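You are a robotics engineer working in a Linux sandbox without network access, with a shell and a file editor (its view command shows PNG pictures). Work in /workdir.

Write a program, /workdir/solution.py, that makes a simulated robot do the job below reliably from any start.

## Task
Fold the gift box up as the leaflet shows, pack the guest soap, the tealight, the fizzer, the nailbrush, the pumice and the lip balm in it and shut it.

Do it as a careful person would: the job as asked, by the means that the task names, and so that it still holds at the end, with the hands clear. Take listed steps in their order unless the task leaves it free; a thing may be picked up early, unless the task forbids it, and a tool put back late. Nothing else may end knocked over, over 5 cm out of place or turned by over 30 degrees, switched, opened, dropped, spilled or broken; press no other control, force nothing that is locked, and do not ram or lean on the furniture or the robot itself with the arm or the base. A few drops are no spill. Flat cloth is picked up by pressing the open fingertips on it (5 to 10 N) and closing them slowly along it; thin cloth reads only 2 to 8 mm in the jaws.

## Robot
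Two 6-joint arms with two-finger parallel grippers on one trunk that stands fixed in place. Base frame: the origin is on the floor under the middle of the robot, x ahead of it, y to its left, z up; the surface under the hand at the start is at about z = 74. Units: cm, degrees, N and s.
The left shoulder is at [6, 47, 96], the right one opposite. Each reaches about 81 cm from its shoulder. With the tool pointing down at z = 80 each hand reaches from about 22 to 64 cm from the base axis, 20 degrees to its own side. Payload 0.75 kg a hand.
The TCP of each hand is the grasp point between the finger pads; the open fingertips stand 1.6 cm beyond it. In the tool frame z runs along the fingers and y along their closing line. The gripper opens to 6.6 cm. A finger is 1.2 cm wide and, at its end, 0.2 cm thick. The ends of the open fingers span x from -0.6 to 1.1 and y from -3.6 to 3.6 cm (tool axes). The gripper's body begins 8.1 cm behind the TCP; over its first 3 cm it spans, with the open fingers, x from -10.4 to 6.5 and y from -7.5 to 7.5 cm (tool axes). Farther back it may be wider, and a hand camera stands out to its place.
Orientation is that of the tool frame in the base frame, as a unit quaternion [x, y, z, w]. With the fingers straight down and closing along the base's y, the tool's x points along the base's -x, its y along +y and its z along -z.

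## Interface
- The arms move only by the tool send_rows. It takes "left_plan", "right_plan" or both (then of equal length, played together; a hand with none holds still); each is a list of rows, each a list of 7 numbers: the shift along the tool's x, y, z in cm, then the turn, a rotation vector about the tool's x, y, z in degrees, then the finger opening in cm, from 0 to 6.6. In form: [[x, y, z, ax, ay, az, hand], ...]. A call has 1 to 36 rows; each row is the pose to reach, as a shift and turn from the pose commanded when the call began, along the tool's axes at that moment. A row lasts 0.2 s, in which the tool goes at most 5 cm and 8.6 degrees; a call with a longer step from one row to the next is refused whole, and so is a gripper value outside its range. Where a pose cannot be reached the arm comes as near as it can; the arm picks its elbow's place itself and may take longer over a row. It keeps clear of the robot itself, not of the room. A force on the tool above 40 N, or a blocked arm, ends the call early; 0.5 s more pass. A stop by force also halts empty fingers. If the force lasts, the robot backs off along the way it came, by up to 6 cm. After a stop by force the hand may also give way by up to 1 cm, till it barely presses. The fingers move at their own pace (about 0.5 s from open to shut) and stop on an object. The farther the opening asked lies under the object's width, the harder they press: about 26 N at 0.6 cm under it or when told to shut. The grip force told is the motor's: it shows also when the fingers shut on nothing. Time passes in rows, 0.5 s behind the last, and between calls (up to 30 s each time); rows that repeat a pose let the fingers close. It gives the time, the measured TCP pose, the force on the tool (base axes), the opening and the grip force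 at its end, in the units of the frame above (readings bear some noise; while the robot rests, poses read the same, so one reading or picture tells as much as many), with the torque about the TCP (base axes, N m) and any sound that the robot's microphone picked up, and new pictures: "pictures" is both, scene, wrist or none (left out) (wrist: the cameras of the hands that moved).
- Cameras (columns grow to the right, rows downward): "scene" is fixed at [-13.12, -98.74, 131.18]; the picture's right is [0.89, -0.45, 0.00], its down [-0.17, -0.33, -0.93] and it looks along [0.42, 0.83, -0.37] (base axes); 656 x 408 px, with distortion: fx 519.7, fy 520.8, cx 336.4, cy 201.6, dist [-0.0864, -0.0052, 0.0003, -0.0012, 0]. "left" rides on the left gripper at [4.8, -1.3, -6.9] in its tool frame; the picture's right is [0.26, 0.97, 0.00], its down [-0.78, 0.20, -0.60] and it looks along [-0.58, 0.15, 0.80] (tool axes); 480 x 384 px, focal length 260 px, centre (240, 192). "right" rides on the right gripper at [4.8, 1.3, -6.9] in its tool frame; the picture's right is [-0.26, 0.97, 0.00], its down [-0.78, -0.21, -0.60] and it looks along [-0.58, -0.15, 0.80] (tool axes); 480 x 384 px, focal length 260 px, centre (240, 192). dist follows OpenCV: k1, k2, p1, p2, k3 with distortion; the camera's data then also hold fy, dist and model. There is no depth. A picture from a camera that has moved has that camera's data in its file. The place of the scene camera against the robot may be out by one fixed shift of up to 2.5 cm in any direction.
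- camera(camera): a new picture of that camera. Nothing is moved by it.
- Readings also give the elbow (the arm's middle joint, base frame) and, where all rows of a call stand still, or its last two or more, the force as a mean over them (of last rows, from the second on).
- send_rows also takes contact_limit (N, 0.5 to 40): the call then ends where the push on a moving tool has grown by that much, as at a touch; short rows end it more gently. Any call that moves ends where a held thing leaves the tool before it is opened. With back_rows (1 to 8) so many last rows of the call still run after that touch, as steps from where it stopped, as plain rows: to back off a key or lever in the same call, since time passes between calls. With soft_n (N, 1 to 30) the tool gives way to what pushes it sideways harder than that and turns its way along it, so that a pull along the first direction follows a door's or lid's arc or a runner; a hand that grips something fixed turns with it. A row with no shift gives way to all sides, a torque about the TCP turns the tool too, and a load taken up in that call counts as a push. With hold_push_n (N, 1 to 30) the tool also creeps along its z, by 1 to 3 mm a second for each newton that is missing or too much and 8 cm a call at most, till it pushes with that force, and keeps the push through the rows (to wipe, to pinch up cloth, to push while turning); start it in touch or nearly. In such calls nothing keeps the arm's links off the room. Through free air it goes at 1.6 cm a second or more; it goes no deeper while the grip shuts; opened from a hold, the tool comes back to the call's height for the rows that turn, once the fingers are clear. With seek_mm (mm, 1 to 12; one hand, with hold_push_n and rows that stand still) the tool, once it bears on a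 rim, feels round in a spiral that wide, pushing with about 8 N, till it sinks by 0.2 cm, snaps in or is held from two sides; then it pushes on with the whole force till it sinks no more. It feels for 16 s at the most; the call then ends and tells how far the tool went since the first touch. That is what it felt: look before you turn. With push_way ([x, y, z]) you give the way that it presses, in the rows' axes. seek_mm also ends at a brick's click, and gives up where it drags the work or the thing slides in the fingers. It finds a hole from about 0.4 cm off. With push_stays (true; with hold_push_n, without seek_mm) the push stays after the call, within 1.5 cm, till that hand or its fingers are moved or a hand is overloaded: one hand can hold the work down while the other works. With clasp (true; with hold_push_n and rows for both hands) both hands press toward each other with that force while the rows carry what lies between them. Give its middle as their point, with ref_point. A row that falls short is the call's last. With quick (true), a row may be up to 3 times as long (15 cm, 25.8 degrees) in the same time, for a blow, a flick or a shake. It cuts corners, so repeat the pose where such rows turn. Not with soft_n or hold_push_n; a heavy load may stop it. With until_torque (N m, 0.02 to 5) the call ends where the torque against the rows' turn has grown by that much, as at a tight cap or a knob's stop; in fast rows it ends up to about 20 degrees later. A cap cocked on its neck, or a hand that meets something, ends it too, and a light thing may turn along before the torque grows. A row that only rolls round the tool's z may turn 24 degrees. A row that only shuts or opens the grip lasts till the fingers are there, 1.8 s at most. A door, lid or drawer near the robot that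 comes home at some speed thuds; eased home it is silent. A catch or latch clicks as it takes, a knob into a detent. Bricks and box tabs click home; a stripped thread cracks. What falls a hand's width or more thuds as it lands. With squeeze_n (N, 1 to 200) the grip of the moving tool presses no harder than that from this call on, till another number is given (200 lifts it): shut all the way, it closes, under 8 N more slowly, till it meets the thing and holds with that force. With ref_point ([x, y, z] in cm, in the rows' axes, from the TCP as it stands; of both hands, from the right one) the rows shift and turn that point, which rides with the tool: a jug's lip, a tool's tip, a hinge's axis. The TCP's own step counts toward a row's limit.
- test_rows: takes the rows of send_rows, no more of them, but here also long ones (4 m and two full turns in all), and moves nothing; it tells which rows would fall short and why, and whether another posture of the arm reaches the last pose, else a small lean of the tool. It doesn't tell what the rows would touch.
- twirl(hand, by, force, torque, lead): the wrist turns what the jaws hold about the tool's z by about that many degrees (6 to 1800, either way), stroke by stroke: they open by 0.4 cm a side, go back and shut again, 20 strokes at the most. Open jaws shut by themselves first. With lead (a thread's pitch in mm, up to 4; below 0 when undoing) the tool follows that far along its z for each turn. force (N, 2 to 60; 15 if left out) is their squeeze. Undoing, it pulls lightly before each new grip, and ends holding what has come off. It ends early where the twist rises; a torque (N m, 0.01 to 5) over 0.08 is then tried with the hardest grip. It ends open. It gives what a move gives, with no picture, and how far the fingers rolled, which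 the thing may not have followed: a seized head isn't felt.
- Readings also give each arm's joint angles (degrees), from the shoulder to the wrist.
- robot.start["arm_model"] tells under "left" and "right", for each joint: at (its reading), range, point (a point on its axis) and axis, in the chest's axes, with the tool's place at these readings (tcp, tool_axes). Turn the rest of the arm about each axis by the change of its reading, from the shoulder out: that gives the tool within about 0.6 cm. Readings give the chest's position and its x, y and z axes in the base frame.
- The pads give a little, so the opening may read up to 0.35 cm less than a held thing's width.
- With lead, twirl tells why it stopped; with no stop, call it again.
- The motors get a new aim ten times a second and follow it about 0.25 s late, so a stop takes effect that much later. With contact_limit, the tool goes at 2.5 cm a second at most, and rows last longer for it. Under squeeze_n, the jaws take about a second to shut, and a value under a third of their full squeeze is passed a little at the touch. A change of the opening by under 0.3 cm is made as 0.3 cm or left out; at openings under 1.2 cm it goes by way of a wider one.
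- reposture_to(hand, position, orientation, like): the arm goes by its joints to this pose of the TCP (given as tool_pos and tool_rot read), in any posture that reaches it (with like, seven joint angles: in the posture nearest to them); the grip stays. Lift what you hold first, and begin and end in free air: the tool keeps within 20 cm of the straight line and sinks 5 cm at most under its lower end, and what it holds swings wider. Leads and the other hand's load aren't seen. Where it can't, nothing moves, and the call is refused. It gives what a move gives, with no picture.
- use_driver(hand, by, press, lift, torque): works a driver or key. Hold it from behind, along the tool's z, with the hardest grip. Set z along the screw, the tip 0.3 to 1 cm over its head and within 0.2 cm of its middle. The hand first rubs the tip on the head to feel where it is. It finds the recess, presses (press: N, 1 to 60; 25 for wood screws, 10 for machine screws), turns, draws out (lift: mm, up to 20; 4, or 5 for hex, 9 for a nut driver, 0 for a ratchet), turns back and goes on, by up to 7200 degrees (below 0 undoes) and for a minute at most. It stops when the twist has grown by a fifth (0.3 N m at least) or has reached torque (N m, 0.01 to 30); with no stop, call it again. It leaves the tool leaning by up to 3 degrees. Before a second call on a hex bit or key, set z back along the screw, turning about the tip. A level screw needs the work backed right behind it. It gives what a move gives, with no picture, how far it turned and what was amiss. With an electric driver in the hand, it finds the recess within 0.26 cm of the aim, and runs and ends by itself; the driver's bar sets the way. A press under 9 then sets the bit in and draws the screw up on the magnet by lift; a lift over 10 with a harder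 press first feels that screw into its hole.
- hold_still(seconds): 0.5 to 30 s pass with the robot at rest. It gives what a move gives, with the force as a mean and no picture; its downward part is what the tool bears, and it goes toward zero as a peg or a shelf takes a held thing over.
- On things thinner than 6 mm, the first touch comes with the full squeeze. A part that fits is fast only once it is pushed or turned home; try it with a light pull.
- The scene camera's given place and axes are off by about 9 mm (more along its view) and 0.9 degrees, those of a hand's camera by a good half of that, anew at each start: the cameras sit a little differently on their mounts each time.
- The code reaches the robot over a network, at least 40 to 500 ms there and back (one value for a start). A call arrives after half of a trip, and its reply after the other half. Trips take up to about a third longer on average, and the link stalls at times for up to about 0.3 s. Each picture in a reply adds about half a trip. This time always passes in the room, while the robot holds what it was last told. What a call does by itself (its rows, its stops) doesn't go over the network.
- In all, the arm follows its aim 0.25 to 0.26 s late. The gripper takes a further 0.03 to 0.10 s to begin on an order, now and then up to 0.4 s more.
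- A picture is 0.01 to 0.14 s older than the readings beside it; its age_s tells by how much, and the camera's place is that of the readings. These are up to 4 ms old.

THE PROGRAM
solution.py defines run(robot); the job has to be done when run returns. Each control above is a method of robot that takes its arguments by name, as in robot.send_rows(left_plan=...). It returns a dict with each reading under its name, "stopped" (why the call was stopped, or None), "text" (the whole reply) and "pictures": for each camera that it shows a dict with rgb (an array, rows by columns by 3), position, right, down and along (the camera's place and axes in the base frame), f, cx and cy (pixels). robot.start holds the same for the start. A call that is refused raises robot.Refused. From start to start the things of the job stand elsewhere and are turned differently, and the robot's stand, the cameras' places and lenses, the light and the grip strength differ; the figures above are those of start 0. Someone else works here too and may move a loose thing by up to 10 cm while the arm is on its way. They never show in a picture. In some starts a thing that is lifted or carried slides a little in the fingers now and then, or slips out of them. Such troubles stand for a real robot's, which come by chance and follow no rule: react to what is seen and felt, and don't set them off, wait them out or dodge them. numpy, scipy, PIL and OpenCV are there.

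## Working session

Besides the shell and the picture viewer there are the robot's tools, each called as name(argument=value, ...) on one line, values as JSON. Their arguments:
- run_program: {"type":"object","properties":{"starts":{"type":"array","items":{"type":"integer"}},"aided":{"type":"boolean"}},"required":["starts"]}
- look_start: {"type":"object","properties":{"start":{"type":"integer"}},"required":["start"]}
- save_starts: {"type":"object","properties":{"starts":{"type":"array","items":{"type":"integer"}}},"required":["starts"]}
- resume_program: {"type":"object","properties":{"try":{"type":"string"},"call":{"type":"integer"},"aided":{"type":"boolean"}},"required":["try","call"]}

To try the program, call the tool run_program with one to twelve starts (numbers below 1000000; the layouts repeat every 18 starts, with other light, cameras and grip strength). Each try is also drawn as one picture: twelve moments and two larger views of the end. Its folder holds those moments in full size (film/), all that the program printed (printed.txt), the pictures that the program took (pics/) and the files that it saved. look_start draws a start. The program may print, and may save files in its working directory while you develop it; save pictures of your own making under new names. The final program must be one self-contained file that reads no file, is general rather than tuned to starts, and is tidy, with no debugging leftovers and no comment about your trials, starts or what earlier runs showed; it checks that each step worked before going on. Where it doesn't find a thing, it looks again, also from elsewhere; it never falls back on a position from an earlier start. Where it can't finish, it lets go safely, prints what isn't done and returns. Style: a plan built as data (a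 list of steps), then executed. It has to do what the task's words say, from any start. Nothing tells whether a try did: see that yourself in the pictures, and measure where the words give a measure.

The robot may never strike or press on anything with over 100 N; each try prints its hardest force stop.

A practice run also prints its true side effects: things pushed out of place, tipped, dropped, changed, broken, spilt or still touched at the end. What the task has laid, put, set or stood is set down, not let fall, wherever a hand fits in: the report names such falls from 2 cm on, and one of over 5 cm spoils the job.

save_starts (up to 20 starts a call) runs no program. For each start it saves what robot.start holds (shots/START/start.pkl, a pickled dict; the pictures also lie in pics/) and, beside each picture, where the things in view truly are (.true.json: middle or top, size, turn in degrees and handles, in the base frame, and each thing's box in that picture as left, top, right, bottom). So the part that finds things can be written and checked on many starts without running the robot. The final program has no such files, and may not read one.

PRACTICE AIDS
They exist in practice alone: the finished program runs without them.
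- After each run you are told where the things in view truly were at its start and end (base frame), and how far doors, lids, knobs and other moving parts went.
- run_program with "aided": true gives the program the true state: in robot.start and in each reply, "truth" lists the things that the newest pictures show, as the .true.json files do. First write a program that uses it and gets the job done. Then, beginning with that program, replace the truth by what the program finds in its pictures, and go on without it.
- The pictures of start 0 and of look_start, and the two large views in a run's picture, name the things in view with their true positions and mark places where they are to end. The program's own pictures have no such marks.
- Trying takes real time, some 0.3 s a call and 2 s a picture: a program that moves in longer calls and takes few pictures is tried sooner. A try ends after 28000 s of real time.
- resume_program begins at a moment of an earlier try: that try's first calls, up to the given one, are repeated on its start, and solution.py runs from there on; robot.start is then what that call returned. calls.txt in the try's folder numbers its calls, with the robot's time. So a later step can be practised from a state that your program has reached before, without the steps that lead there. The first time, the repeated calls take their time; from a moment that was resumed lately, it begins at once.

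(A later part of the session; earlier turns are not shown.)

```bash
cd /workdir; cat src/h_stroke.py src/i_folds.py src/j_work.py
```

```text
# ---------------------------------------------------------------- strokes: fingertip paths with forces

NONE = np.zeros(3)


class Touch(NamedTuple):
    """A fingertip's place on a path, the box as it is then, the force, the way into what is touched, the opening,
    the hand's turn from that of the stroke, and how far up the finger the card may bear."""
    point: np.ndarray
    box: Box
    force: np.ndarray = NONE
    into: np.ndarray = -UP
    opening: float = 0.0
    pitch: np.ndarray = np.eye(3)
    span: float = 0.0


class Stroke(NamedTuple):
    """A path, the turns of the hand that may do it, the way its working finger faces and the panels it works on."""
    touches: list
    turns: np.ndarray
    facing: np.ndarray = UP
    panels: tuple = ()

    def pose(self, touch, turns):
        """The fingertips' pose at a touch, for one turn of the hand or many."""
        side = -np.sign(turns[..., 1] @ self.facing)[..., None]
        rots = touch.pitch @ turns
        x, y, z = np.moveaxis(touch.into @ rots, -1, 0)
        thick = np.maximum(y * side[..., 0], 0) if touch.opening > 0 else np.abs(y)
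        flank = np.maximum(0.21 * x, -0.35 * x) + 0.41 * thick - z
        bulge = 0.47 * np.abs(x) + 0.26 * thick + touch.span * np.maximum(flank, 0)
        return touch.point - side * rots[..., 1] * touch.opening / 2 - touch.into * bulge[..., None], rots


def ramps(facing, tilts, yaws=(0,), spins=range(-50, 51, 5)):
    """Turns of the hand in which the inner face of a finger looks a level way, tilted up like a ramp."""
    down = [np.array([[0, s, 0], [s, 0, 0], [0, 0, -1]]) for s in (1, -1)]
    return np.array([rot_z(heading(facing) + yaw) @ rot_y(-tilt) @ rot_x(spin) @ hand
                     for tilt in tilts for yaw in yaws for spin in spins for hand in down])


def pointers(leans, toward=(1, 0), spread=180):
    """Turns of the hand in which the fingers lean toward a level way, give or take a spread."""
    return np.array([leaning(heading(toward) + azimuth, lean, roll) for lean in leans
                     for azimuth in np.arange(-spread, spread + 1, 15) for roll in range(-180, 180, 20)])


def swept(stroke, turn_of_hand, arm=None):
    """The balls of a hand along a stroke; with an arm, where it is told to be as it presses."""
    balls = []
    for touch in stroke.touches:
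        pose, shape = stroke.pose(touch, turn_of_hand), hand_balls(touch.opening)
        pose = arm.pressing(*pose, touch.force) if arm and touch.force.any() else pose
        balls.append(np.column_stack([placed(shape, *pose), shape[:, 3]]))
    return np.concatenate(balls)


def rank(arm, stroke, things):
    """The turns of the hand in which an arm can do a stroke, best first, with how good each is (0 to 1)."""
    turns, worth = stroke.turns, np.ones(len(stroke.turns))
    for touch in stroke.touches:
        worth = np.minimum(worth, (arm.reach(*stroke.pose(touch, turns))[1] - 3) / 25)
    for touch in stroke.touches:
        turns, worth = turns[worth > 0], worth[worth > 0]
        fine, rough = room(*stroke.pose(touch, turns), touch.opening, touch.box.blocks() + things,
                           touch.box.blocks(stroke.panels) + things)
        worth = np.minimum(worth, np.where(fine < 0, -1, rough / 2))
    turns, worth = turns[worth > 0], worth[worth > 0]
    order = np.argsort(-worth, kind="stable")
    return turns[order], worth[order]


def cast(arms, work, holds, things):
    """Share a stroke and one of some holds, the earlier the better, out between the arms.
    Gives the worth, the working arm, both hands' turns and the hold."""
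    best = 0, None, None, None, None
    for arm, other in (arms, arms[::-1]):
        turns, worth = rank(arm, work, things)
        paths = {}
        for place, hold in enumerate(holds):
            liking = 0.8 ** place
            if not len(turns) or liking * worth[0] <= best[0]:
                break
            held, held_worth = rank(other, hold, things)
            shape = hand_balls(hold.touches[-1].opening)
            balls = placed(shape, *hold.pose(hold.touches[-1], held))
            for k in np.unique(np.geomspace(1, len(turns), 16).astype(int) - 1):
                if not len(held) or liking * worth[k] <= best[0]:
                    break
                if k not in paths:
                    paths[k] = np.concatenate([swept(work, turns[k]), swept(work, turns[k], arm) - (0, 0, 0, 1.5)])
                gaps = (cdist(balls.reshape(-1, 3), paths[k][:, :3]) - paths[k][:, 3]).min(1).reshape(len(held), -1)
                both = liking * np.minimum(np.minimum(held_worth, worth[k]), (gaps - shape[:, 3]).min(1) / 3)
                if both.max() > best[0]:
                    best = both.max(), arm, turns[k], held[both.argmax()], hold
    return best


# ---------------------------------------------------------------- the strokes that fold the box

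def torque(panel, angle):
    """What a fresh crease resists with at an angle, in N cm."""
    return PANELS[panel].half * np.interp(angle, (0, 16, 90, 160), (0, 3.3, 3.5, 5.6))


def holding(box, x, y, force, states=()):
    """Shut fingers that press the card to the table."""
    point = box.point(x, y, CARD)
    touches = [Touch(point + 7 * UP, box)] + [Touch(point + 0.7 * UP, state) for state in states]
    touches += [Touch(point + 0.7 * UP, box), Touch(point, box, -5 * UP), Touch(point, box, -force * UP)]
    return Stroke(touches, pointers((20, 30, 38)))


def prying(box, panel, along, hinge=None, push=10.0, angle=32, away=1.3):
    """A finger slides up to a flat panel's edge, sinks its pad below it, pushes on it, lifts it and lets it down."""
    hinge, length = hinge or panel, PANELS[panel].length
    out = box.bent({hinge: 0, panel: 0}).frame(panel)[1][:, 0]
    edge = box.on(panel, length, along, -CARD / 2) * (1, 1, 0) + TABLE * UP
    lever = (edge - box.frame(hinge)[0]) @ out
    touches = [Touch(edge + away * out + 6 * UP, box), Touch(edge + away * out + UP, box),
               Touch(edge + away * out, box, -6 * UP), Touch(edge + 0.6 * out, box, -3 * UP - 4 * out),
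               Touch(edge, box, -2 * UP - push * out), Touch(edge, box, -20 * UP - push * out),
               Touch(edge, box, -2 * UP - push * out)]
    for a in (4, 8, 12, 17, 24, angle):
        state = box.bent({hinge: box.angles[hinge] + a})
        point = edge + state.on(panel, length, along) - box.on(panel, length, along)
        touches.append(Touch(point, state, (torque(hinge, a) / lever + 2 - push * sin(a)) * UP - push * out,
                             pitch=turn(min(1.5 * a, 15) * np.cross(UP, out))))
    touches += [touches[-1]._replace(force=NONE), Touch(point + (away + 1.2) * out, box),
                Touch(edge + (away + 0.2) * out + 2 * UP, box)]
    touches = [touch._replace(opening=WIDE_OPEN) for touch in touches]
    return Stroke(touches, ramps(-out, (5,)), -out, (panel,))


def bending(box, panel, along, angle):
    """A finger gets under a panel's raised edge, carries it up and over, and goes back."""
    length, begin = PANELS[panel].length, box.angles[panel]
    out = box.bent({panel: 0}).frame(panel)[1][:, 0]
    under = box.on(panel, length, along) * (1, 1, 0) + (TABLE + 0.1) * UP

    def at(a, share=1.0):
        state = box.bent({panel: a})
        normal = state.frame(panel)[1][:, 2]
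        if a < 90:
            point = state.on(panel, length, along, -CARD / 2)
            return Touch(point - UP * min(1.5, point[2] - under[2]), state, share * torque(panel, a) / length * normal)
        return Touch(state.on(panel, length - 1.5, along, -CARD / 2), state,
                     share * torque(panel, a) / (length - 1.2) * normal, normal)

    start = [Touch(under + 1.5 * out + 6 * UP, box), Touch(under + 1.5 * out, box), Touch(under, box, -5 * out)]
    over = [at(a) for a in (30, 45, 60, 75, *np.linspace(90, angle, 5))]
    back = [at(angle - 25, 0.5), at(angle - 50, 0.2), at(angle - 80, 0), at(angle - 100, 0)]
    back.append(back[-1]._replace(point=back[-1].point + 5 * UP))
    touches = [touch._replace(opening=WIDE_OPEN) for touch in start + over + back]
    return Stroke(touches, ramps(-out, (8, 14, 20, 28), (0, -12, 12)), -out, (panel,))


def sweeping(box, ear, angle):
    """Shut fingers push an ear round its upright crease, low and far out so that its side stays, and go back."""
    side, radius = PANELS[ear].parent, PANELS[ear].length - 1.3

    def at(a, away=0.0, push=1.0):
        state = box.bent({ear: a})
        crease, axes = state.frame(ear)
        point = crease + radius * axes[:, 0] - (CARD / 2 + away) * axes[:, 2]
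        return Touch(point - 0.9 * UP, state, push * torque(ear, max(a, 0)) / radius * axes[:, 2], axes[:, 2], span=1.8)

    begin = box.angles[ear]
    first, last = at(begin, 1.5, 0), at(angle - 85, 0.8, 0)
    touches = [at(a) for a in np.linspace(begin + 5, angle, 8)] + [at(angle - 25, 0, 0.5), at(angle - 50, 0, 0), last]
    touches = [first._replace(point=first.point + 6 * UP), first, *touches]
    done = box.bent({ear: 90, side: 90})
    inward, end = done.frame(side)[1][:, 2], np.sign(PANELS[ear].crease[1]) * 6.3
    for along, off, force in ((1.7 * end, 2, 0), (end, 2, 0), (end, CARD / 2, 4), (end, 2, 0)):
        touches.append(Touch(done.on(side, 3.2, along, -off), done, force * inward, inward, span=1.8))
    touches.append(touches[-1]._replace(point=touches[-1].point + 5 * UP))
    return Stroke(touches, pointers((30, 38, 45), -box.bent({ear: 0}).frame(ear)[1][:, 0], 15), UP, (ear, side))


def rolling(box):
    """One finger raises the front wall and turns the inner wall over; with the other it pinches the two together."""
    out = box.way(0, -1)
    under = box.on("inner wall", 4.63) * (1, 1, 0) + (TABLE + 0.3) * UP

    def state(wall, fold):
        top = min(max(fold / 2, fold - 14), 90)
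        return box.bent({"front wall": wall, "wall top": top, "inner wall": fold - top})

    def tilted(angle):
        return turn(angle * np.cross(UP, out))

    touches = [Touch(under + 1.5 * out + 6 * UP, box, pitch=tilted(40)), Touch(under + 1.5 * out, box, pitch=tilted(40)),
               Touch(under, box, -2 * out, pitch=tilted(40))]
    for wall, opening in ((25, 0), (40, 1.5), (55, 3.0), (72, 4.5)):
        now = state(wall, 13)
        touches.append(Touch(now.on("inner wall", 4.63, 0, -CARD / 2) - 1.6 * UP, now,
                             3.3 * now.frame("inner wall")[1][:, 2], -UP, opening, tilted(40)))
    for fold, tilt in ((30, 40), (50, 40), (70, 35), (90, 25), (110, 10), (128, 0), (143, 0)):
        now = state(90, fold)
        lever = np.interp(fold, (30, 110, 143), (3.3, 3.4, 4.4))
        normal, point = now.frame("inner wall")[1][:, 2], now.on("inner wall", lever, 0, -CARD / 2)
        force = 24 / lever * normal
        opening = ((box.point(0, -7.55) - point) @ out) / cos(tilt) + np.interp(fold, (30, 50, 110), (2, 1.2, 0))
        if fold > 90:
            force = force * UP - 5 * out
        touches.append(Touch(point, now, force, normal, opening, tilted(tilt)))
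    for opening, press in ((3.3, 7), (2.5, 2), (1.8, 0), (1.2, 0)):
        touches.append(Touch(box.point(0, opening - 7.55, CARD), now, -press * UP - 4 * out, opening=opening))
    return Stroke(touches, ramps(out, (0,), spins=range(-30, 31, 5)), out, ("front wall", "wall top", "inner wall"))


def on_lid(box, wall, lid, reach, force, away=0.0):
    """Shut fingers on the lid's outer face."""
    state = box.bent({"back wall": wall, "lid": lid})
    normal = state.frame("lid")[1][:, 2]
    return Touch(state.on("lid", reach, 0, -CARD / 2 - away), state, force * normal, normal)


def under_lid(box, wall, lid, force, away=0.0):
    """Shut fingers with the lid's end on their back."""
    state = box.bent({"back wall": wall, "lid": lid})
    point = state.on("lid", PANELS["lid"].length, 0, -CARD / 2) + box.way(0, away - 1, -2.3)
    return Touch(np.maximum(point, (-np.inf, -np.inf, TABLE + 0.1)), state, force * state.frame("lid")[1][:, 2])


def hoisting(box, wing):
    """The fingers take a wing and swing the lid up by it, so that the back wall's crease bends and not the lid's."""
    facing = box.way(1, 0)

    def at(wall, opening, out=2.2, force=0.0):
        state = box.bent({"back wall": wall, "lid": box.angles["lid"] + force})
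        axes = state.frame("lid")[1]
        return Touch(state.on(wing, out, 1.2) - facing * opening / 2, state, force * (axes[:, 2] + axes[:, 0]), -UP, opening,
                     turn(0.5 * wall * facing))

    begin = box.angles["back wall"]
    touches = [at(begin, 3, 8), at(begin, 3), at(begin, 0.01)]
    touches += [at(wall, 0.01, force=2.5) for wall in np.linspace(begin + 8, 62, 6)]
    touches += [at(48, 0.01), at(32, 0.01), at(32, 3), at(32, 3, 8)]
    return Stroke(touches, ramps(facing, (0,), spins=range(-35, 36, 5)), facing, (wing,))


def uprighting(box):
    """The way up from where the lid rests: under its end and down its face, till the back wall stands."""
    wall, lid = box.angles["back wall"], box.angles["lid"]
    first = under_lid(box, wall, lid, 0, 3.5) if wall + lid < 60 else on_lid(box, wall, lid, 11.5, 0, 2)
    touches = [first._replace(point=first.point + box.way(0, 2, 8)), first]
    touches += [under_lid(box, slope - lid - 4, lid + 4, 1.5) for slope in (40, 54) if slope > wall + lid + 4]
    touches += [on_lid(box, slope - lid - 6, lid + 6, reach, force)
                for slope, reach, force in ((68, 11.5, 2), (78, 9, 2.5), (86, 7, 3)) if slope > wall + lid + 6]
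    return touches + [on_lid(box, 90, lid + 10, 5, 4), on_lid(box, 90, max(lid + 14, 25), 4.5, 6)]


def raising(box):
    """Shut fingers raise the lid till the back wall stands, and let it sink back."""
    touches = uprighting(box)
    touches += [on_lid(box, 75, 8, 7, 1), on_lid(box, 62, 6, 11.5, 0), under_lid(box, 42, 5, 0, 3)]
    touches.append(touches[-1]._replace(point=touches[-1].point + box.way(0, 2, 8)))
    return Stroke(touches, pointers((46, 52, 58), box.way(0, -1), 30), UP, ("lid", "flap"))


def steadying(box, x, force, states):
    """Shut fingers that press on the front wall's top from outside."""
    point = box.point(x, -7.25, 5.0)
    touches = [Touch(point + 5 * UP, box)] + [Touch(point + 0.7 * UP, state) for state in states]
    touches += [Touch(point + 0.7 * UP, box), Touch(point, box, -5 * UP), Touch(point, box, -force * UP)]
    return Stroke(touches, pointers((38, 45, 52), box.way(0, 1), 45))


def shutting(box):
    """Shut fingers push the lid from behind, over and down."""
    touches = uprighting(box) + [on_lid(box, wall, lid, reach, force) for wall, lid, reach, force in (
        (90, 40, 4.5, 7), (90, 50, 5.5, 6), (89, 60, 6, 5), (88, 68, 6, 6), (88, 68, 6, 10), (88, 75, 6, 12), (88, 81, 6, 14),
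        (88, 92, 6, 20))]
    touches.append(on_lid(box, 88, 92, 6, 0, 6))
    return Stroke(touches, pointers((46, 52, 58), box.way(0, -1), 30), UP, ("lid", "flap", "back wall"))


def tucking(box):
    """Shut fingers fold the flap of the lowered lid back and go down with it."""
    def at(lid, flap, away=0.0):
        state = box.bent({"back wall": 88, "lid": lid, "flap": flap})
        normal = state.frame("flap")[1][:, 2]
        force = 0.0 if away else 0.19 * (flap - box.angles["flap"] + 8)
        return Touch(state.on("flap", 2.4, 0, -CARD / 2 - away), state, force * normal, normal)

    begin = box.angles["flap"]
    clear = Touch(box.point(0, -10.5, 8), box.bent({"back wall": 88, "lid": 60}))
    return [clear, at(68, begin, 1.2), at(68, begin + 5), at(68, 90), at(68, 101), at(68, 112), at(75, 107), at(80, 102), clear]


# ---------------------------------------------------------------- moving among the things on the table

HOME = vec(25, -5, 90, 0, 80, 0)


class Bench:
    """Both hands at the box: what is known of the table, and the moves that all steps are made of."""

    def __init__(self, hands, box):
        self.hands = hands
        self.box = box
        self.things = []
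        self.holder = None
        self.depth = dict.fromkeys(hands.arms, 0.0)

    def blocks(self):
        return self.box.blocks() + self.things

    def leg(self, arm, begin, end, opening):
        """A free course between two postures, with the shoulder raised as far as it has to be, or None."""
        times = np.linspace(0, 1, 17)
        for lift in (0, 5, 12, 22, 32):
            course = begin + np.outer(times, end - begin) - np.outer(lift * np.sin(np.pi * times), (0, 1, 0, 0, 0, 0))
            tips, rots = map(np.array, zip(*map(arm.pose, course)))
            free = np.min([*room(tips, rots, opening, self.blocks()),
                           apart(tips, rots, opening, self.hands.other(arm))], 0)
            if np.all(free > np.minimum(1.5, np.minimum(free[0] + 4 * times, free[-1] + 4 - 4 * times)) - 0.05):
                return course

    def route(self, arm, q, opening):
        """Rows that take an arm through free air to these readings; the fingers move in the middle of the way."""
        def ways_out(joints, gap):
            """Courses that lead from a posture into freer air."""
            yield [joints[None]]
            tip, rot = arm.pose(joints)
            for way in (6 * UP, -7 * rot[:, 2], 6 * UP - 8 * rot[:, 2], 14 * UP, 16 * UP - 12 * rot[:, 2]):
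                there, margin = arm.reach(tip + way, rot)
                first = self.leg(arm, joints, there, gap) if margin > 0 else None
                if first is not None:
                    yield [first]
                    second = self.leg(arm, there, np.append(HOME[:5], there[5]), gap)
                    if second is not None:
                        yield [first, second]

        ends = [], []
        for options in zip_longest(ways_out(arm.aim, arm.opening), ways_out(q, opening)):
            for side, option in enumerate(options):
                if option is None:
                    continue
                ends[side].append(option)
                for out, back in product(*([option] if k == side else ends[k] for k in (0, 1))):
                    middle = self.leg(arm, out[-1][-1], back[-1][-1], max(opening, arm.opening))
                    if middle is not None:
                        parts = ([(course, arm.opening) for course in out] + [(middle, opening)]
                                 + [(course[::-1], opening) for course in back[::-1]])
                        return [row for course, gap in parts if len(course) > 1
                                for row in self.hands.follow(arm, course, gap)]
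        raise Failed("the %s hand finds no free way" % arm.name)

    def travel(self, arm, tip, rot, opening, rest=0):
        self.hands.anchor(arm)
        if not self.hands.play({arm: self.route(arm, arm.reach(tip, rot)[0], opening)}, rest):
            raise Failed("the %s hand was stopped on its way" % arm.name)

    def park(self, arm):
        self.travel(arm, *arm.pose(np.append(HOME[:5], arm.aim[5])), arm.opening)

    def aim(self, arm, stroke, turn_of_hand, touch):
        tip, rot = stroke.pose(touch, turn_of_hand)
        return *arm.pressing(tip + self.depth[arm] * UP, rot, touch.force), touch.opening

    def run(self, arm, stroke, turn_of_hand, touches, speed=5.0, rest=1, **options):
        """Play touches of a stroke, while the holding hand leans against their level push."""
        plans = {arm: []}
        for touch in touches:
            rows = self.hands.line(arm, [self.aim(arm, stroke, turn_of_hand, touch)], speed, (plans[arm] or [None])[-1])
            plans[arm] += rows
            if self.holder and self.holder[0] is not arm:
                other, hold, held = self.holder
                press = hold.touches[-1]
                press = press._replace(force=press.force - touch.force * (0.6, 0.6, 0))
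                begin = plans.setdefault(other, [])[-1][0] if plans.get(other) else other.aim
                end = other.reach(*self.aim(other, hold, held, press)[:2])[0]
                plans[other] = plans.get(other, []) + [(begin + (end - begin) * (k + 1) / len(rows), other.opening)
                                                       for k in range(len(rows))]
        plans = {mover: rows for mover, rows in plans.items()
                 if mover is arm or max(np.abs(q - mover.aim).max() for q, _ in rows) > 0.15}
        return self.hands.play(plans, rest, **options)

    def miss(self, arm, stroke, turn_of_hand, touch):
        """How far the fingertip is from where a touch wants it."""
        tip, rot = arm.pose()
        return tip - self.depth[arm] * UP - stroke.pose(touch, touch.pitch.T @ rot)[0]

    def drive(self, arm, stroke, turn_of_hand, touches, most=14.0):
        """Play touches one by one and adapt the push so that the fingertip keeps up. Gives the last lag."""
        extra = 0.0
        for k, touch in enumerate(touches + touches[-1:] * 3):
            way = unit(touch.force)
            if not self.run(arm, stroke, turn_of_hand, [touch._replace(force=touch.force + extra * way)], 6.0, 0):
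                raise Failed("the %s hand was stopped" % arm.name)
            lag = -self.miss(arm, stroke, turn_of_hand, touch) @ way
            if k >= len(touches) - 1 and lag < 0.25:
                break
            give = (arm.pose(arm.joints + arm.give(arm.joints) @ way)[0] - arm.pose()[0]) @ way
            extra = np.clip(extra + 0.6 * lag / give, -0.7 * np.linalg.norm(touch.force), most)
        return lag

    def drag(self, shift):
        """The holding hand slides the box over the table."""
        arm, hold, held = self.holder
        press = hold.touches[-1]
        begin, arm.steady = arm.pose()[0], False
        pull = press._replace(force=2.5 * unit(shift) - 7 * UP)
        self.run(arm, hold, held, [pull, pull._replace(point=press.point + shift),
                                   press._replace(point=press.point + shift, force=-7 * UP)], 4)
        moved = (arm.pose()[0] - begin) * (1, 1, 0)
        self.box = Box(self.box.place + moved, self.box.angles)
        self.holder = arm, hold._replace(touches=[t._replace(point=t.point + moved) for t in hold.touches]), held

    def enter(self, arm, stroke, turn_of_hand):
        first = stroke.touches[0]
        self.travel(arm, *stroke.pose(first, turn_of_hand), first.opening)

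    def let_go(self):
        """The holding hand leaves the box."""
        if self.holder:
            arm, hold, turn_of_hand = self.holder
            arm.steady = False
            self.run(arm, hold, turn_of_hand, [hold.touches[-2], hold.touches[-3], hold.touches[0]], 8, 0)
            self.holder = None

    def prepare(self, work, holds):
        """Choose the arms, put a hold on and bring the working hand to its start. Gives that arm and its turn."""
        worth, arm, turn_of_hand, held, hold = cast(self.hands.arms, work, holds, self.things)
        if arm is None:
            raise Failed("no way was found for the hands")
        print('cast %.2f %s hold %d lean %.0f' % (worth, arm.name, [h is hold for h in holds].index(True), np.degrees(np.arccos(-turn_of_hand[2, 2]))))
        other = self.hands.other(arm)
        self.let_go()
        self.park(arm)
        self.enter(other, hold, held)
        self.run(other, hold, held, hold.touches[-3:-2], 10)
        self.run(other, hold, held, hold.touches[-2:], 3)
        self.holder, other.steady = (other, hold, held), True
        self.enter(arm, work, turn_of_hand)
        return arm, turn_of_hand
```

```bash
cd /workdir; cat dev/harness.py dev/build.py dev/env.py dev/dry.py exp/lib.py; for f in e25 e26 e29 e30 e31 e32; do echo "## $f"; cat exp/$f.py; done; cat /tmp/q.py
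```

```text
import pickle, base64, zlib, time
np.set_printoptions(suppress=True, linewidth=200, precision=2)
class Rec:
    """records every call"""
    def __init__(s, robot, n0=0):
        s.robot=robot; s.start=robot.start; s.Refused=robot.Refused; s.log=[]; s.n=n0; s.truth={}; s.fresh={}; s.hands=None
        s.eat(robot.start)
    def eat(s, r):
        if r.get('truth') and r.get('pictures'):
            s.fresh={t['name'].replace('gift box ',''):t for t in r['truth']}; s.truth.update(s.fresh)
    def __getattr__(s, k):
        f=getattr(s.robot,k)
        def g(**kw):
            r=f(**kw); s.n+=1; s.eat(r)
            e=dict(n=s.n,call=k,kw=kw,reply={a:b for a,b in r.items() if a!='pictures'},pics=list(r.get('pictures',{})))
            if s.hands is not None: e['arms']={a.name:dict(aim=a.aim.copy(),cal=a.calibration.copy(),drag=a.drag.copy()) for a in s.hands.arms}
            s.log.append(e)
            if r.get('stopped') or 'out of reach' in r.get('text','') or any(not l.startswith(('left','right','time','chest','taken','stops so')) for l in r.get('text','').split('\n') if l):
                print('  !!',s.n,r.get('stopped'),[l for l in r['text'].split('\n') if l and not l.startswith(('left','right','time','chest','taken','stops so','stopped')) or 'reach' in l])
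            return r
        return g
    def save(s): pickle.dump(s.log,open('log.pkl','wb'))
    def angles(s):
        ab=lambda k:''.join(w[0] for w in k.split()).upper() if ' ' in k else k
        b=s.fresh.get('gift box',{})
        return ' '.join('%s=%.0f'%(ab(k),t['now']) for k,t in sorted(s.fresh.items()) if 'now' in t)+' box %s %s tilt %s'%(b.get('centre'),b.get('yaw'),b.get('tilt'))
def _news(s):
    now=dict(x.split('=') for x in s.angles().split(' box')[0].split()); now['box']=s.angles().split(' box')[1]
    old=s.__dict__.setdefault('_old',{}); out=' '.join('%s=%s'%(k,v) for k,v in now.items() if old.get(k,'0')!=v.replace('-0','0') and 'None' not in v)
    old.update({k:v.replace('-0','0') for k,v in now.items()}); return out
Rec.news=_news
def truth_place(rec,b,offset=(0.5,0.05,0.6)):
    t=rec.truth['gift box']; p=vec(*t['centre'][:2],t['yaw'])+offset; print('  place',b.box.place.round(2),'->',p.round(2)); b.box=Box(p,b.box.angles)
def checkpoint(rec, hands, name, **more):
    st=dict(n=rec.n,arms=[dict(a.__dict__) for a in hands.arms],**more)
    pickle.dump(st,open('ck_%s.pkl'%name,'wb')); print('checkpoint',name,'call',rec.n,'t',hands.reply.get('time'))
def begin(robot):
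    st=pickle.loads(zlib.decompress(base64.b64decode(STATE))) if STATE else None
    rec=Rec(robot,st['n'] if st else 0); hands=Hands(rec); rec.hands=hands
    if st:
        for a,d in zip(hands.arms,st['arms']): a.__dict__.update(d)
    return rec,hands,st
def show(hands,arm,tag=''):
    p,R=arm.pose(); g,G=arm.goal
    print(tag,hands.robot.n,arm.name[0],'goal',g.round(2),'err',(p-g).round(2),turn_vector(R@G.T).round(1),'dq',(arm.joints-arm.aim).round(1),'F',arm.force,'gap',arm.gap)
def snap(rec,hands,tag,cam='scene'):
    rec.camera(camera=cam); print(tag,rec.n,rec.angles())
def hop(hands,arm,tip,rot,opening):
    q,m=arm.reach(tip,rot)
    if m<3: print('   margin',arm.name,m.round(1),q.round(0))
    return hands.swing(arm,q,opening)

def bench_of(rec,hands,st):
    b=Bench(hands,Box(st['place'],st.get('angles')))
    b.things=st.get('things') or [(np.array(c,float),rot_z(y),np.array(s)/2) for c,s,y in (((44,30.3,74.9),(5.2,3.5,1.8),-146),((43.7,20.1,74.8),(3.8,3.8,1.6),145),((55.6,30.8,74.9),(4,4,1.8),0),((61.4,-27,74.9),(5.4,2.8,1.9),167),((54,-47.4,74.9),(5,3.2,1.8),-47),((44,-40.2,74.9),(4,4,1.8),29))]
    if st.get('depth'): b.depth=dict(zip(hands.arms,st['depth']))
    if st.get('holder'):
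        i,t,rest,held=st['holder']; b.holder=hands.arms[i],Stroke([Touch(p,b.box,f) for p,f in t],*rest),held
    return b
def keep(rec,b,name,**more):
    h=b.holder and (b.hands.arms.index(b.holder[0]),[(t.point,t.force) for t in b.holder[1].touches],tuple(b.holder[1][1:]),b.holder[2])
    checkpoint(rec,b.hands,name,place=b.box.place,angles=b.box.angles,things=b.things,depth=list(b.depth.values()),holder=h,**more)
def tell(rec,b,arm,work,T,touch,tag=''):
    m=b.miss(arm,work,T,touch)@rot_z(b.box.place[2])
    print(tag,rec.n,'miss',m.round(2),'F',(arm.force@rot_z(b.box.place[2])).round(0),'|',rec.news())

VIEWS=[]
_view=Hands.view
def _logged(self,arm):
    v=_view(self,arm); rec=self.robot
    VIEWS.append(dict(n=rec.n,arm=arm.name,joints=arm.joints.copy(),gap=arm.gap,cal=arm.calibration.copy(),png=cv2.imencode('.png',v.rgb)[1].tobytes(),f=v.focal,c=v.centre,truth=dict(rec.truth),fresh=list(rec.fresh)))
    return v
Hands.view=_logged
_save=Rec.save
def _both(s):
    _save(s); pickle.dump(dict(views=VIEWS,cal={a.name:a.calibration for a in s.hands.arms}),open('views.pkl','wb'))
Rec.save=_both
# usage: build.py experiment.py [run checkpoint]
import sys,glob,base64,zlib,pickle
src=''.join(open(f).read() for f in sorted(glob.glob('/workdir/src/*.py')))
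state=''
if len(sys.argv)>2:
    raw=open(f'/workdir/runs/{sys.argv[2]}/ck_{sys.argv[3]}.pkl','rb').read(); state=base64.b64encode(zlib.compress(raw)).decode()
    print('resume call',pickle.loads(raw)['n'])
out=src+'\nSTATE=%r\n'%state+open('/workdir/dev/harness.py').read()+open('/workdir/exp/lib.py').read()+open(sys.argv[1]).read()
compile(out,'solution.py','exec'); open('/workdir/solution.py','w').write(out)
import sys,glob,pickle
exec(''.join(open(f).read() for f in sorted(glob.glob('/workdir/src/*.py'))))
np.set_printoptions(suppress=True, linewidth=200, precision=2)
def ideal_arms():
    r={n+k:v for n in('left','right') for k,v in (('_joint angles',[30,10,0,80,0,80,0]),('_opening',6.6),('_wrist_force',[0,0,0]))}
    return Arm('left',r),Arm('right',r)
def load_views(run):
    D=pickle.load(open(f'/workdir/runs/{run}/views.pkl','rb')); out=[]
    for d in D['views']:
        a={x.name:x for x in ideal_arms()}[d['arm']]; a.joints=d['joints']; a.gap=d['gap']; a.calibration=d['cal'] if np.any(d['cal']) else D['cal'][d['arm']]
        v=View(dict(rgb=cv2.imdecode(np.frombuffer(d['png'],np.uint8),1),f=d['f'][0],fy=d['f'][1],cx=d['c'][0],cy=d['c'][1]),a); v.d=d; out.append(v)
    return out
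def grid_png(ims,cols,path='/workdir/v/a.png',scale=1):
    from PIL import Image
    ims=list(ims)+[0*ims[0]]*(-len(ims)%cols)
    im=Image.fromarray(np.vstack([np.hstack(ims[r:r+cols]) for r in range(0,len(ims),cols)]).astype(np.uint8))
    im.resize((int(im.width*scale),int(im.height*scale)),Image.LANCZOS).save(path)
# dry run of solution.py on an ideal robot (catches exceptions, prints joint margins)
import runpy,collections,os,numpy as np,io,contextlib,traceback
os.makedirs('/tmp/dry',exist_ok=True); os.chdir('/tmp/dry')
g=runpy.run_path('/workdir/solution.py'); G=g['run'].__globals__
class T(dict):
    def __missing__(s,k): return {'now':90.0 if 'side' in k else 92.0 if 'ear' in k or 'wing' in k or 'flap' in k else 45.0,'centre':[40,-6.9,74.1],'yaw':172.0}
class Fake:
    Refused=ValueError
    def __init__(s): s.rec=None; s.rows=0; s.start=s.reply(); s.worst=[]
    def reply(s,**k):
        r={'stopped':None,'text':'','time':s.rows*0.2,'pictures':{}}
        for i,n in enumerate(('left','right')):
            q=s.rec.hands.arms[i].aim if s.rec and s.rec.hands else np.array([30,10,80,0,80,0.])
            r[n+'_joint angles']=np.insert(q,2,0); r[n+'_opening']=s.rec.hands.arms[i].opening if s.rec and s.rec.hands else 6.6; r[n+'_wrist_force']=[0,0,0]; r[n+'_finger_force']=0
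        return r
    def send_rows(s,**k):
        s.rows+=len(k.get('left_plan') or k['right_plan'])+3
        return s.reply()
    def __getattr__(s,k): return s.reply
f=Fake(); b=G['begin']
def begin(robot):
    rec,hands,st=b(robot); f.rec=rec; rec.truth=T(); rec.truth['gift box']={'centre':[st['place'][0]-.5,st['place'][1],74.1],'yaw':st['place'][2]} if st else T()['x']; return rec,hands,st
G['begin']=begin; G['retruth']=G['truth_place']=lambda *a,**k:None
def learn(rec,b,*ps):
    if len(ps)==2 and 'ear' in ps[0] and 'ear' in ps[1]: return
    for q in ps: b.box.angles[q]={'flap':65,'front wall':7,'wall top':2,'inner wall':0,'back wall':(29 if b.box.angles['back wall']<10 else 46) if ps[0]=='lid' else 0,'lid':3 if ps[0]=='lid' else 0}.get(q,90)
    if 'side' in ps[0]: b.box.angles.update({ps[0][:-4]+e:-25 for e in ('front ear','back ear')})
G['learn']=learn
o=G['Arm'].order; seen={}
def order(self,q):
    seen.setdefault(self.name,[]).append(q); return o(self,q)
G['Arm'].order=order
buf=io.StringIO()
try:
    with contextlib.redirect_stdout(buf): g['run'](f)
    print('dry ok, %.0f s'%(f.rows*0.2))
except Exception: print(traceback.format_exc()[-500:])
print(' | '.join(l for l in buf.getvalue().split('\n') if l.startswith(('cast','plan'))))
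for n,q in seen.items():
    q=np.array(q); print(n,'min',q.min(0).round(),'max',q.max(0).round(),'step',np.abs(np.diff(q,axis=0)).max(0).round() if len(q)>1 else '')
def wait(rec,b,arm,s):
    rec.hold_still(seconds=s); rec.camera(camera='scene'); print(' held',rec.news())
def learn(rec,b,*ps):
    for q in ps: b.box.angles[q]=rec.truth[q]['now']
def retruth(rec,b):
    t=rec.truth['gift box']; b.box=Box(vec(*t['centre'][:2],t['yaw'])+OFFSET,b.box.angles)
OFFSET=(0.5,0.05,0.6)
def pry(rec,b,arm,T,p,along,hinge=None,push=10,tries=3,angle=32,away=1.3):
    for k in range(tries):
        w=prying(b.box,p,along,hinge,push,angle,away); t=w.touches; out=-w.facing
        assert b.run(arm,w,T,t[1:3]); m=b.miss(arm,w,T,t[2]); b.depth[arm]+=m[2]
        b.run(arm,w,T,t[3:7],rest=1,pictures='scene'); m=b.miss(arm,w,T,t[6])
        print(' depth %.2f edge out %.2f up %.2f'%(b.depth[arm],m@out,m[2]),'sig',rec.fresh.get(hinge or p,{}).get('now'),end='')
        b.run(arm,w,T,t[7:13],1.2,pictures='scene'); tell(rec,b,arm,w,T,t[12],' lift')
        ok=(b.miss(arm,w,T,t[12])-m)@out>-1.5
        b.run(arm,w,T,t[13:],8,pictures='scene'); print(' free',ok,rec.news()); retruth(rec,b)
        if ok: return True
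    raise Failed('pry')
def bend(rec,b,arm,w,T,hold):
    t=w.touches
    b.run(arm,w,T,t[1:7])
    b.drive(arm,w,T,t[7:12])
    wait(rec,b,arm,hold)
    b.run(arm,w,T,t[12:],pictures='scene'); print(' free',rec.news())
def side(rec,b,p,along,holds,hold=0.5,angle=155):
    w=prying(b.box,p,along); w2=bending(b.box.bent({p:12}),p,along,angle)
    arm,T=b.prepare(w._replace(touches=w.touches+w2.touches),[holding(b.box,*h,24) for h in holds])
    snap(rec,b.hands,''); retruth(rec,b)
    pry(rec,b,arm,T,p,along)
    bend(rec,b,arm,bending(b.box.bent({p:12}),p,along,angle),T,hold)
    learn(rec,b,p,*[q for q in PANELS if PANELS[q][0]==p and q in rec.truth]); retruth(rec,b)
def ear(rec,b,p,angle):
    w=sweeping(b.box,p,angle); t=w.touches; sx=1 if 'right' in p else -1; sy=1 if 'back' in p else -1
    arm,T=b.prepare(w,[holding(b.box,-sx*x,-sy*y,15) for x,y in ((2,2),(4,4),(0,5))])
    b.run(arm,w,T,t[1:10],8,3,pictures='scene'); tell(rec,b,arm,w,T,t[9],'end')
    b.run(arm,w,T,t[10:13],8,pictures='scene'); print(' free',rec.news())
    b.run(arm,w,T,t[13:],6,pictures='scene'); print(' pushed',rec.news())
    learn(rec,b,p,PANELS[p][0])

def front(rec,b):
    w=prying(b.box,'inner wall',0,'front wall',8); w2=rolling(b.box.bent({'front wall':10}))
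    holds=[holding(b.box,0,y,20) for y in (4,6)]
    arm,T=b.prepare(w,holds); snap(rec,b.hands,''); retruth(rec,b)
    pry(rec,b,arm,T,'inner wall',0,'front wall',8); learn(rec,b,'front wall','wall top','inner wall')
    keep(rec,b,'pried'); roll(rec,b)
def roll(rec,b):
    w=rolling(b.box); t=w.touches
    arm,T=b.prepare(w,[holding(b.box,0,y,22) for y in (1,3,5)]); snap(rec,b.hands,''); retruth(rec,b); w=rolling(b.box); t=w.touches
    keep(rec,b,'rollstart',T=T)
    for i,j in ((1,7),(7,8),(8,9),(9,10),(10,11),(11,12),(12,13),(13,14),(14,15),(15,16)):
        b.run(arm,w,T,t[i:j],3,pictures='scene'); tell(rec,b,arm,w,T,t[j-1],'roll gap %.2f/%.2f'%(arm.gap,arm.opening))
    keep(rec,b,'pinched',T=T)
    b.run(arm,w,T,[t[-1]._replace(opening=0.0,force=NONE,point=t[-1].point+0.48*w.facing)],3,3,pictures='both'); tell(rec,b,arm,w,T,t[-1],'shut gap %.2f'%arm.gap)
    tip,rot=arm.goal
    b.hands.move(arm,[(tip,rot,2.5),(tip,rot,2.5),(tip,rot,2.5)],pictures='scene'); print('opened',rec.news())
    b.hands.move(arm,[(tip+7*UP,rot,2.5)],pictures='both'); print('up',rec.news())
def tname(p): return p.replace(' wing',' lid wing').replace('flap','lid flap')
def learn(rec,b,*ps):
    for q in ps:
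        if tname(q) in rec.truth: b.box.angles[q]=rec.truth[tname(q)]['now']
def lidpart(rec,b,p,along,holds,angle,hold=0.5):
    w=prying(b.box,p,along); w2=bending(b.box.bent({p:12}),p,along,angle)
    arm,T=b.prepare(w._replace(touches=w.touches+w2.touches),[holding(b.box,*h,22) for h in holds])
    snap(rec,b.hands,''); retruth(rec,b)
    pry(rec,b,arm,T,p,along)
    bend(rec,b,arm,bending(b.box.bent({p:12}),p,along,angle),T,hold)
    learn(rec,b,p,'lid','back wall'); retruth(rec,b)
def both(b,parts,speed=3,rest=1,**o):
    plans={a:b.hands.line(a,[b.aim(a,w,T,t)],speed) for a,w,T,t in parts}
    n=max(map(len,plans.values()))
    plans={a:[(a.aim+(r[-1][0]-a.aim)*(k+1)/n,r[-1][1]) for k in range(n)] for a,r in plans.items()}
    return b.hands.play(plans,rest,**o)
def tuck(rec,b,arm,w,T):
    t=w.touches; n=len(t); other,hold,held=b.holder
    other.steady=False; b.holder=None; u=tucking(b.box); back=b.box.way(0,1)
    b.run(other,hold,held,[hold.touches[-3],u[0]],6,pictures='scene'); tell(rec,b,arm,w,T,t[-7],'left off')
    b.run(arm,w,T,t[-6:-5],3,pictures='scene'); tell(rec,b,arm,w,T,t[-6],'lowered')
    b.run(other,hold,held,u[1:3],4,pictures='scene'); tell(rec,b,other,hold,held,u[2],'touch')
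    for k,j,f in ((3,-6,1),(4,-5,2),(5,-5,3),(6,-4,3),(7,-3,3)):
        r=t[j]._replace(force=t[j].force-f*back)
        both(b,[(arm,w,T,r),(other,hold,held,u[k])],pictures='scene'); print('   R',(b.miss(arm,w,T,r)@rot_z(b.box.place[2])).round(2),end=' '); tell(rec,b,other,hold,held,u[k],'tuck %d'%k)
    b.run(other,hold,held,u[8:],5,pictures='scene'); tell(rec,b,arm,w,T,t[-3],'left away')
    b.run(arm,w,T,t[-2:-1],3,pictures='scene'); tell(rec,b,arm,w,T,t[-2],'pressed')
    b.run(arm,w,T,t[-1:],3,pictures='scene'); print('free',rec.news())
## e25
def run(robot):
    rec,hands,st=begin(robot); b=bench_of(rec,hands,st); arm=hands.left; T=st['T']
    try:
        w=rolling(b.box)
        snap(rec,hands,''); retruth(rec,b)
        def at(z,op,f=0): return Touch(b.box.point(0,-7.15+op/2,z),b.box,-f*UP,opening=op)
        e=at(0.4,0.01); b.run(arm,w,T,[e],3,3,pictures='scene'); tell(rec,b,arm,w,T,e,'shut %.2f'%arm.gap)
        b.run(arm,w,T,[at(0.4,1.6),at(2.2,1.6)],5,2,pictures='scene'); print(rec.news())
        e=at(2.2,0.01); b.run(arm,w,T,[e],3,5,pictures='scene',squeeze_n=10); tell(rec,b,arm,w,T,e,'shut %.2f %.0f N'%(arm.gap,hands.reply['left_finger_force']))
        for f in (8,14,20,26):
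            e=at(2.0,0.01,f)
            b.run(arm,w,T,[e],3,2,pictures='scene'); tell(rec,b,arm,w,T,e,'press %d %.2f'%(f,arm.gap))
        b.run(arm,w,T,[at(1.6,0.01),at(1.6,2.4),at(1.6,2.4),at(7,2.4)],5,3,pictures='scene',squeeze_n=200); print('up',rec.news())
        b.box.angles.update({'front wall':90,'wall top':90,'inner wall':90})
        p=b.box.point(0,-6.85,5.1)
        b.run(arm,w,T,[Touch(p+2*UP,b.box)],5,3)
        for f in (8,16,26):
            e=Touch(p,b.box,-f*UP)
            b.run(arm,w,T,[e],3,2,pictures='scene'); tell(rec,b,arm,w,T,e,'top %d'%f)
        b.run(arm,w,T,[Touch(p+4*UP,b.box)],5,3,pictures='both'); print('up',rec.news())
        keep(rec,b,'pressed',T=T)
    finally: rec.save()
## e26
def run(robot):
    rec,hands,st=begin(robot); b=bench_of(rec,hands,st)
    try:
        b.park(hands.left)
        b.drag(vec(4.3,13.5,0)); snap(rec,hands,'dragged'); truth_place(rec,b); learn(rec,b,'right back ear','left back ear')
        for p in ('right back ear','left back ear'):
            w=sweeping(b.box,p,155); t=w.touches; sx=1 if 'right' in p else -1
            arm,T=b.prepare(w,[holding(b.box,-sx*x,-y,15) for x,y in ((2,2),(4,3),(0,3))])
            b.run(arm,w,T,t[1:10],8,3,pictures='scene'); tell(rec,b,arm,w,T,t[9],'end')
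            b.run(arm,w,T,t[10:13],8,pictures='scene'); print(' free',rec.news())
            b.run(arm,w,T,t[13:],6,pictures='scene'); print(' pushed',rec.news())
            learn(rec,b,p,PANELS[p][0]); retruth(rec,b)
        keep(rec,b,'backears')
        for s,sx in (('right',1),('left',-1)):
            lidpart(rec,b,s+' wing',-1.5,[(-sx*a,y) for a,y in ((3,17),(3,14),(0,13))],168)
            keep(rec,b,s+'wing')
        lidpart(rec,b,'flap',0,[(0,15),(0,13.5)],168)
        keep(rec,b,'flap')
    finally: rec.save()
## e29
def run(robot):
    rec,hands,st=begin(robot); b=bench_of(rec,hands,st)
    try:
        w=hoisting(b.box,'right wing'); t=w.touches
        arm,T=b.prepare(w,[holding(b.box,0,y,18) for y in (0,-2,2)]); snap(rec,hands,''); retruth(rec,b); w=hoisting(b.box,'right wing'); t=w.touches
        assert b.run(arm,w,T,t[1:2]); b.run(arm,w,T,t[2:3],rest=4)
        for i,j in ((3,6),(6,9)):
            assert b.run(arm,w,T,t[i:j],pictures='both'); tell(rec,b,arm,w,T,t[j-1],'hoist %.2f'%arm.gap)
        b.run(arm,w,T,t[9:11]); b.run(arm,w,T,t[11:12],rest=3); b.run(arm,w,T,t[12:],8,pictures='both'); print('free',rec.news())
        learn(rec,b,'lid','back wall','flap'); retruth(rec,b); keep(rec,b,'hoisted'); assert b.box.angles['back wall']>20
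        w=raising(b.box); t=w.touches
        arm,T=b.prepare(w,[holding(b.box,0,y,18) for y in (0,-2,2)])
        b.run(arm,w,T,t[1:-7],pictures='scene'); tell(rec,b,arm,w,T,t[-8],'raise')
        b.run(arm,w,T,t[-7:-4],pictures='scene'); tell(rec,b,arm,w,T,t[-5],'raise')
        b.run(arm,w,T,t[-4:],8,pictures='both'); print('free',rec.news()); learn(rec,b,'lid','back wall','flap'); retruth(rec,b)
        keep(rec,b,'raised'); assert b.box.angles['back wall']>30
        b.let_go(); b.hands.move(hands.left,[(hands.left.goal[0]+b.box.way(0,-8,3),hands.left.goal[1])])
        w=shutting(b.box); t=w.touches
        arm,T=b.prepare(w,[steadying(b.box,x,18,[s.box for s in t[-9:-6]]) for x in (0,)])
        b.run(arm,w,T,t[1:-6],4,pictures='scene'); tell(rec,b,arm,w,T,t[-7],'over'); retruth(rec,b); w=shutting(b.box)
        keep(rec,b,'over',T=T)
        tuck(rec,b,arm,w,T); keep(rec,b,'tucked',T=T)
        e=on_lid(b.box,88,92,12,10)
        b.run(arm,w,T,[on_lid(b.box,88,92,12,0,5),e],3,pictures='scene'); tell(rec,b,arm,w,T,e,'pressed')
        b.run(arm,w,T,[on_lid(b.box,88,92,12,0,12)],5); rec.hold_still(seconds=5); snap(rec,hands,'end')
    finally: rec.save()
## e30
def run(robot):
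    rec,hands,st=begin(robot); b=bench_of(rec,hands,st)
    try:
        b.box.angles.update({'back wall':23,'lid':-1})
        w=raising(b.box); t=w.touches
        arm,T=b.prepare(w,[holding(b.box,0,y,18) for y in (0,-2,2)])
        b.run(arm,w,T,t[1:-7],pictures='both'); tell(rec,b,arm,w,T,t[-8],'raise')
        b.run(arm,w,T,t[-7:-4],pictures='both'); tell(rec,b,arm,w,T,t[-5],'raise')
        b.run(arm,w,T,t[-4:],8,pictures='both'); print('free',rec.news(),[k for k in rec.fresh]); learn(rec,b,'lid','back wall','flap'); retruth(rec,b)
        if 'back wall' not in rec.fresh: b.box.angles['back wall']=45
        keep(rec,b,'raised'); assert b.box.angles['back wall']>30
        b.let_go(); b.hands.move(hands.left,[(hands.left.goal[0]+b.box.way(0,-8,3),hands.left.goal[1])])
        w=shutting(b.box); t=w.touches
        arm,T=b.prepare(w,[steadying(b.box,x,18,[s.box for s in t[-9:-6]]) for x in (0,)])
        b.run(arm,w,T,t[1:-6],4,pictures='scene'); tell(rec,b,arm,w,T,t[-7],'over'); retruth(rec,b); w=shutting(b.box)
        keep(rec,b,'over',T=T)
        tuck(rec,b,arm,w,T); keep(rec,b,'tucked',T=T)
        e=on_lid(b.box,88,92,12,10)
        b.run(arm,w,T,[on_lid(b.box,88,92,12,0,5),e],3,pictures='scene'); tell(rec,b,arm,w,T,e,'pressed')
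        b.run(arm,w,T,[on_lid(b.box,88,92,12,0,12)],5); rec.hold_still(seconds=5); snap(rec,hands,'end')
    finally: rec.save()
## e31
def run(robot):
    rec,hands,st=begin(robot); b=bench_of(rec,hands,st); T=st['T']; arm=hands.right
    try:
        w=shutting(b.box); other,hold,held=b.holder
        other.steady=False; b.holder=None; u=tucking(b.box)
        b.run(other,hold,held,[hold.touches[-3],u[0]._replace(point=u[0].point+0.5*UP)],6,pictures='scene')
        def now(): return [rec.truth[k]['now'] for k in ('back wall','lid','lid flap')]
        def at(wall,lid,flap,d,force,away=0):
            s=b.box.bent({'back wall':wall,'lid':lid,'flap':flap}); n=s.frame('flap')[1][:,2]
            return Touch(s.on('flap',d,0,-CARD/2-away),s,force*n,n)
        def rep(tag):
            s=b.box.bent(dict(zip(('back wall','lid','flap'),now()))); c,ax=s.frame('flap')
            print(tag,rec.n,now(),'on flap',((other.pose()[0]-c)@ax).round(2),'tip',((other.pose()[0]-b.box.point(0,0))@rot_z(b.box.place[2])).round(2),rec.news().split('box')[-1])
        W,L,F=now()
        b.run(other,hold,held,[at(W,L,F,3,0,1.2),at(W,L,F,3,0)],4,pictures='scene'); rep('touch')
        for f in (80,90,100,108,112):
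            retruth(rec,b); W,L,F=now()
            b.run(other,hold,held,[at(W,L,f,3,0.1*(f-66))],3,pictures='scene'); rep('flap %d'%f)
        assert now()[2]>98
        keep(rec,b,'bent',T=T)
        for l,f,d in ((70,110,2.6),(75,107,2.2),(79,104,1.6)):
            retruth(rec,b)
            r=on_lid(b.box,90,l,6,7)
            both(b,[(arm,w,T,r),(other,hold,held,at(90,l,f,d,4))],pictures='scene'); rep('down %d'%l)
        keep(rec,b,'entered',T=T)
        b.run(other,hold,held,u[8:],5,pictures='scene'); rep('away')
        for l,F in ((85,12),(92,20)):
            b.run(arm,w,T,[on_lid(b.box,90,l,6,F)],3,pictures='scene'); rep('press')
        keep(rec,b,'pressed',T=T)
        for a,F in ((0,6),(0.3,0),(1,0),(3,0)):
            b.run(arm,w,T,[on_lid(b.box,90,90,6,F,a)],2,pictures='scene'); rep('off')
    finally: rec.save()
## e32
def run(robot):
    rec,hands,st=begin(robot)
    try:
        t0=time.time()
        place=survey(hands); g=rec.truth['gift box']; print('truth off',(place-vec(*g['centre'][:2],g['yaw'])).round(2))
        b=Bench(hands,Box(place)); b.things=[(vec(72,0,88),np.eye(3),vec(14,40,14))]
        for arm in hands.arms: b.park(arm)
        for arm in hands.arms:
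            tg=np.array([(x,-arm.sign*y,TABLE) for x in range(24,77,4) for y in range(10,55,4)])
            q,seen=vantages(arm,hands.other(arm),tg,b.blocks(),(36,44,52)); left=np.ones(len(tg))
            for k in range(3):
                i=(seen@left-0.1*np.abs(q-arm.aim).max(1)).argmax(); left=left*np.where(seen[i],0.2,1)
                b.travel(arm,*arm.pose(q[i]),WIDE_OPEN,2); hands.view(arm)
            print(arm.name,len(q),'unseen %.2f'%(left==1).mean()); b.park(arm)
        print('real %.0f'%(time.time()-t0))
        VIEWS[0]['place']=place
        keep(rec,b,'mapped')
    finally: rec.save()
exec(open('/workdir/dev/env.py').read())
ims=[]
X,Y=np.meshgrid(np.arange(15,90,0.25),np.arange(-62,62,0.25),indexing='ij')
for r in ('054_start4','054_start13','054_start10','054_start1'):
    S=np.zeros(X.shape+(5,)); W=np.zeros(X.shape)
    for v in load_views(r):
        P=np.dstack([X,Y,0*X+74.6]); px=v.project(P)
        lg=np.log(cv2.GaussianBlur(v.rgb.astype(np.float32),(0,0),1.0)+6)
        f=np.dstack([v.lookup(lg[...,0]-lg[...,1],px),v.lookup(lg[...,2]-lg[...,1],px),v.lookup(lg[...,1],px)])
        dark=v.lookup(v.hidden,px,1.0)>0.1
        d=np.linalg.norm(P-v.camera[0],axis=-1); steep=(v.camera[0][2]-74)/d
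        ok=~dark&(steep>0.55)
        ref=ok&(v.lookup(v.card,px)<0.1)&(X>38)&(X<62)&(np.abs(Y)<50)
        if ref.sum()<800: continue
        f-=np.median(f[ref],0)
        F=np.clip(np.maximum(np.maximum(f[...,1]/0.12,-f[...,1]/0.5),np.maximum(np.abs(f[...,0])/0.12,-f[...,2]/1.2))-0.4,0,0.6)/0.6
        w=ok*steep**3
        S+=np.dstack([f,F,F])*w[...,None]; W+=w
    M=S/np.maximum(W,1e-6)[...,None]
    a=np.clip(128+np.dstack([M[...,0]*300,M[...,2]*100,M[...,1]*300]),0,255)*(W>0)[...,None]
    b=np.dstack([M[...,3]*255]*2+[np.where(W>0,M[...,3]*255,200)])
    ims+=[a[::-1,::-1],b[::-1,::-1]]
grid_png(ims,2,scale=1.1)
```

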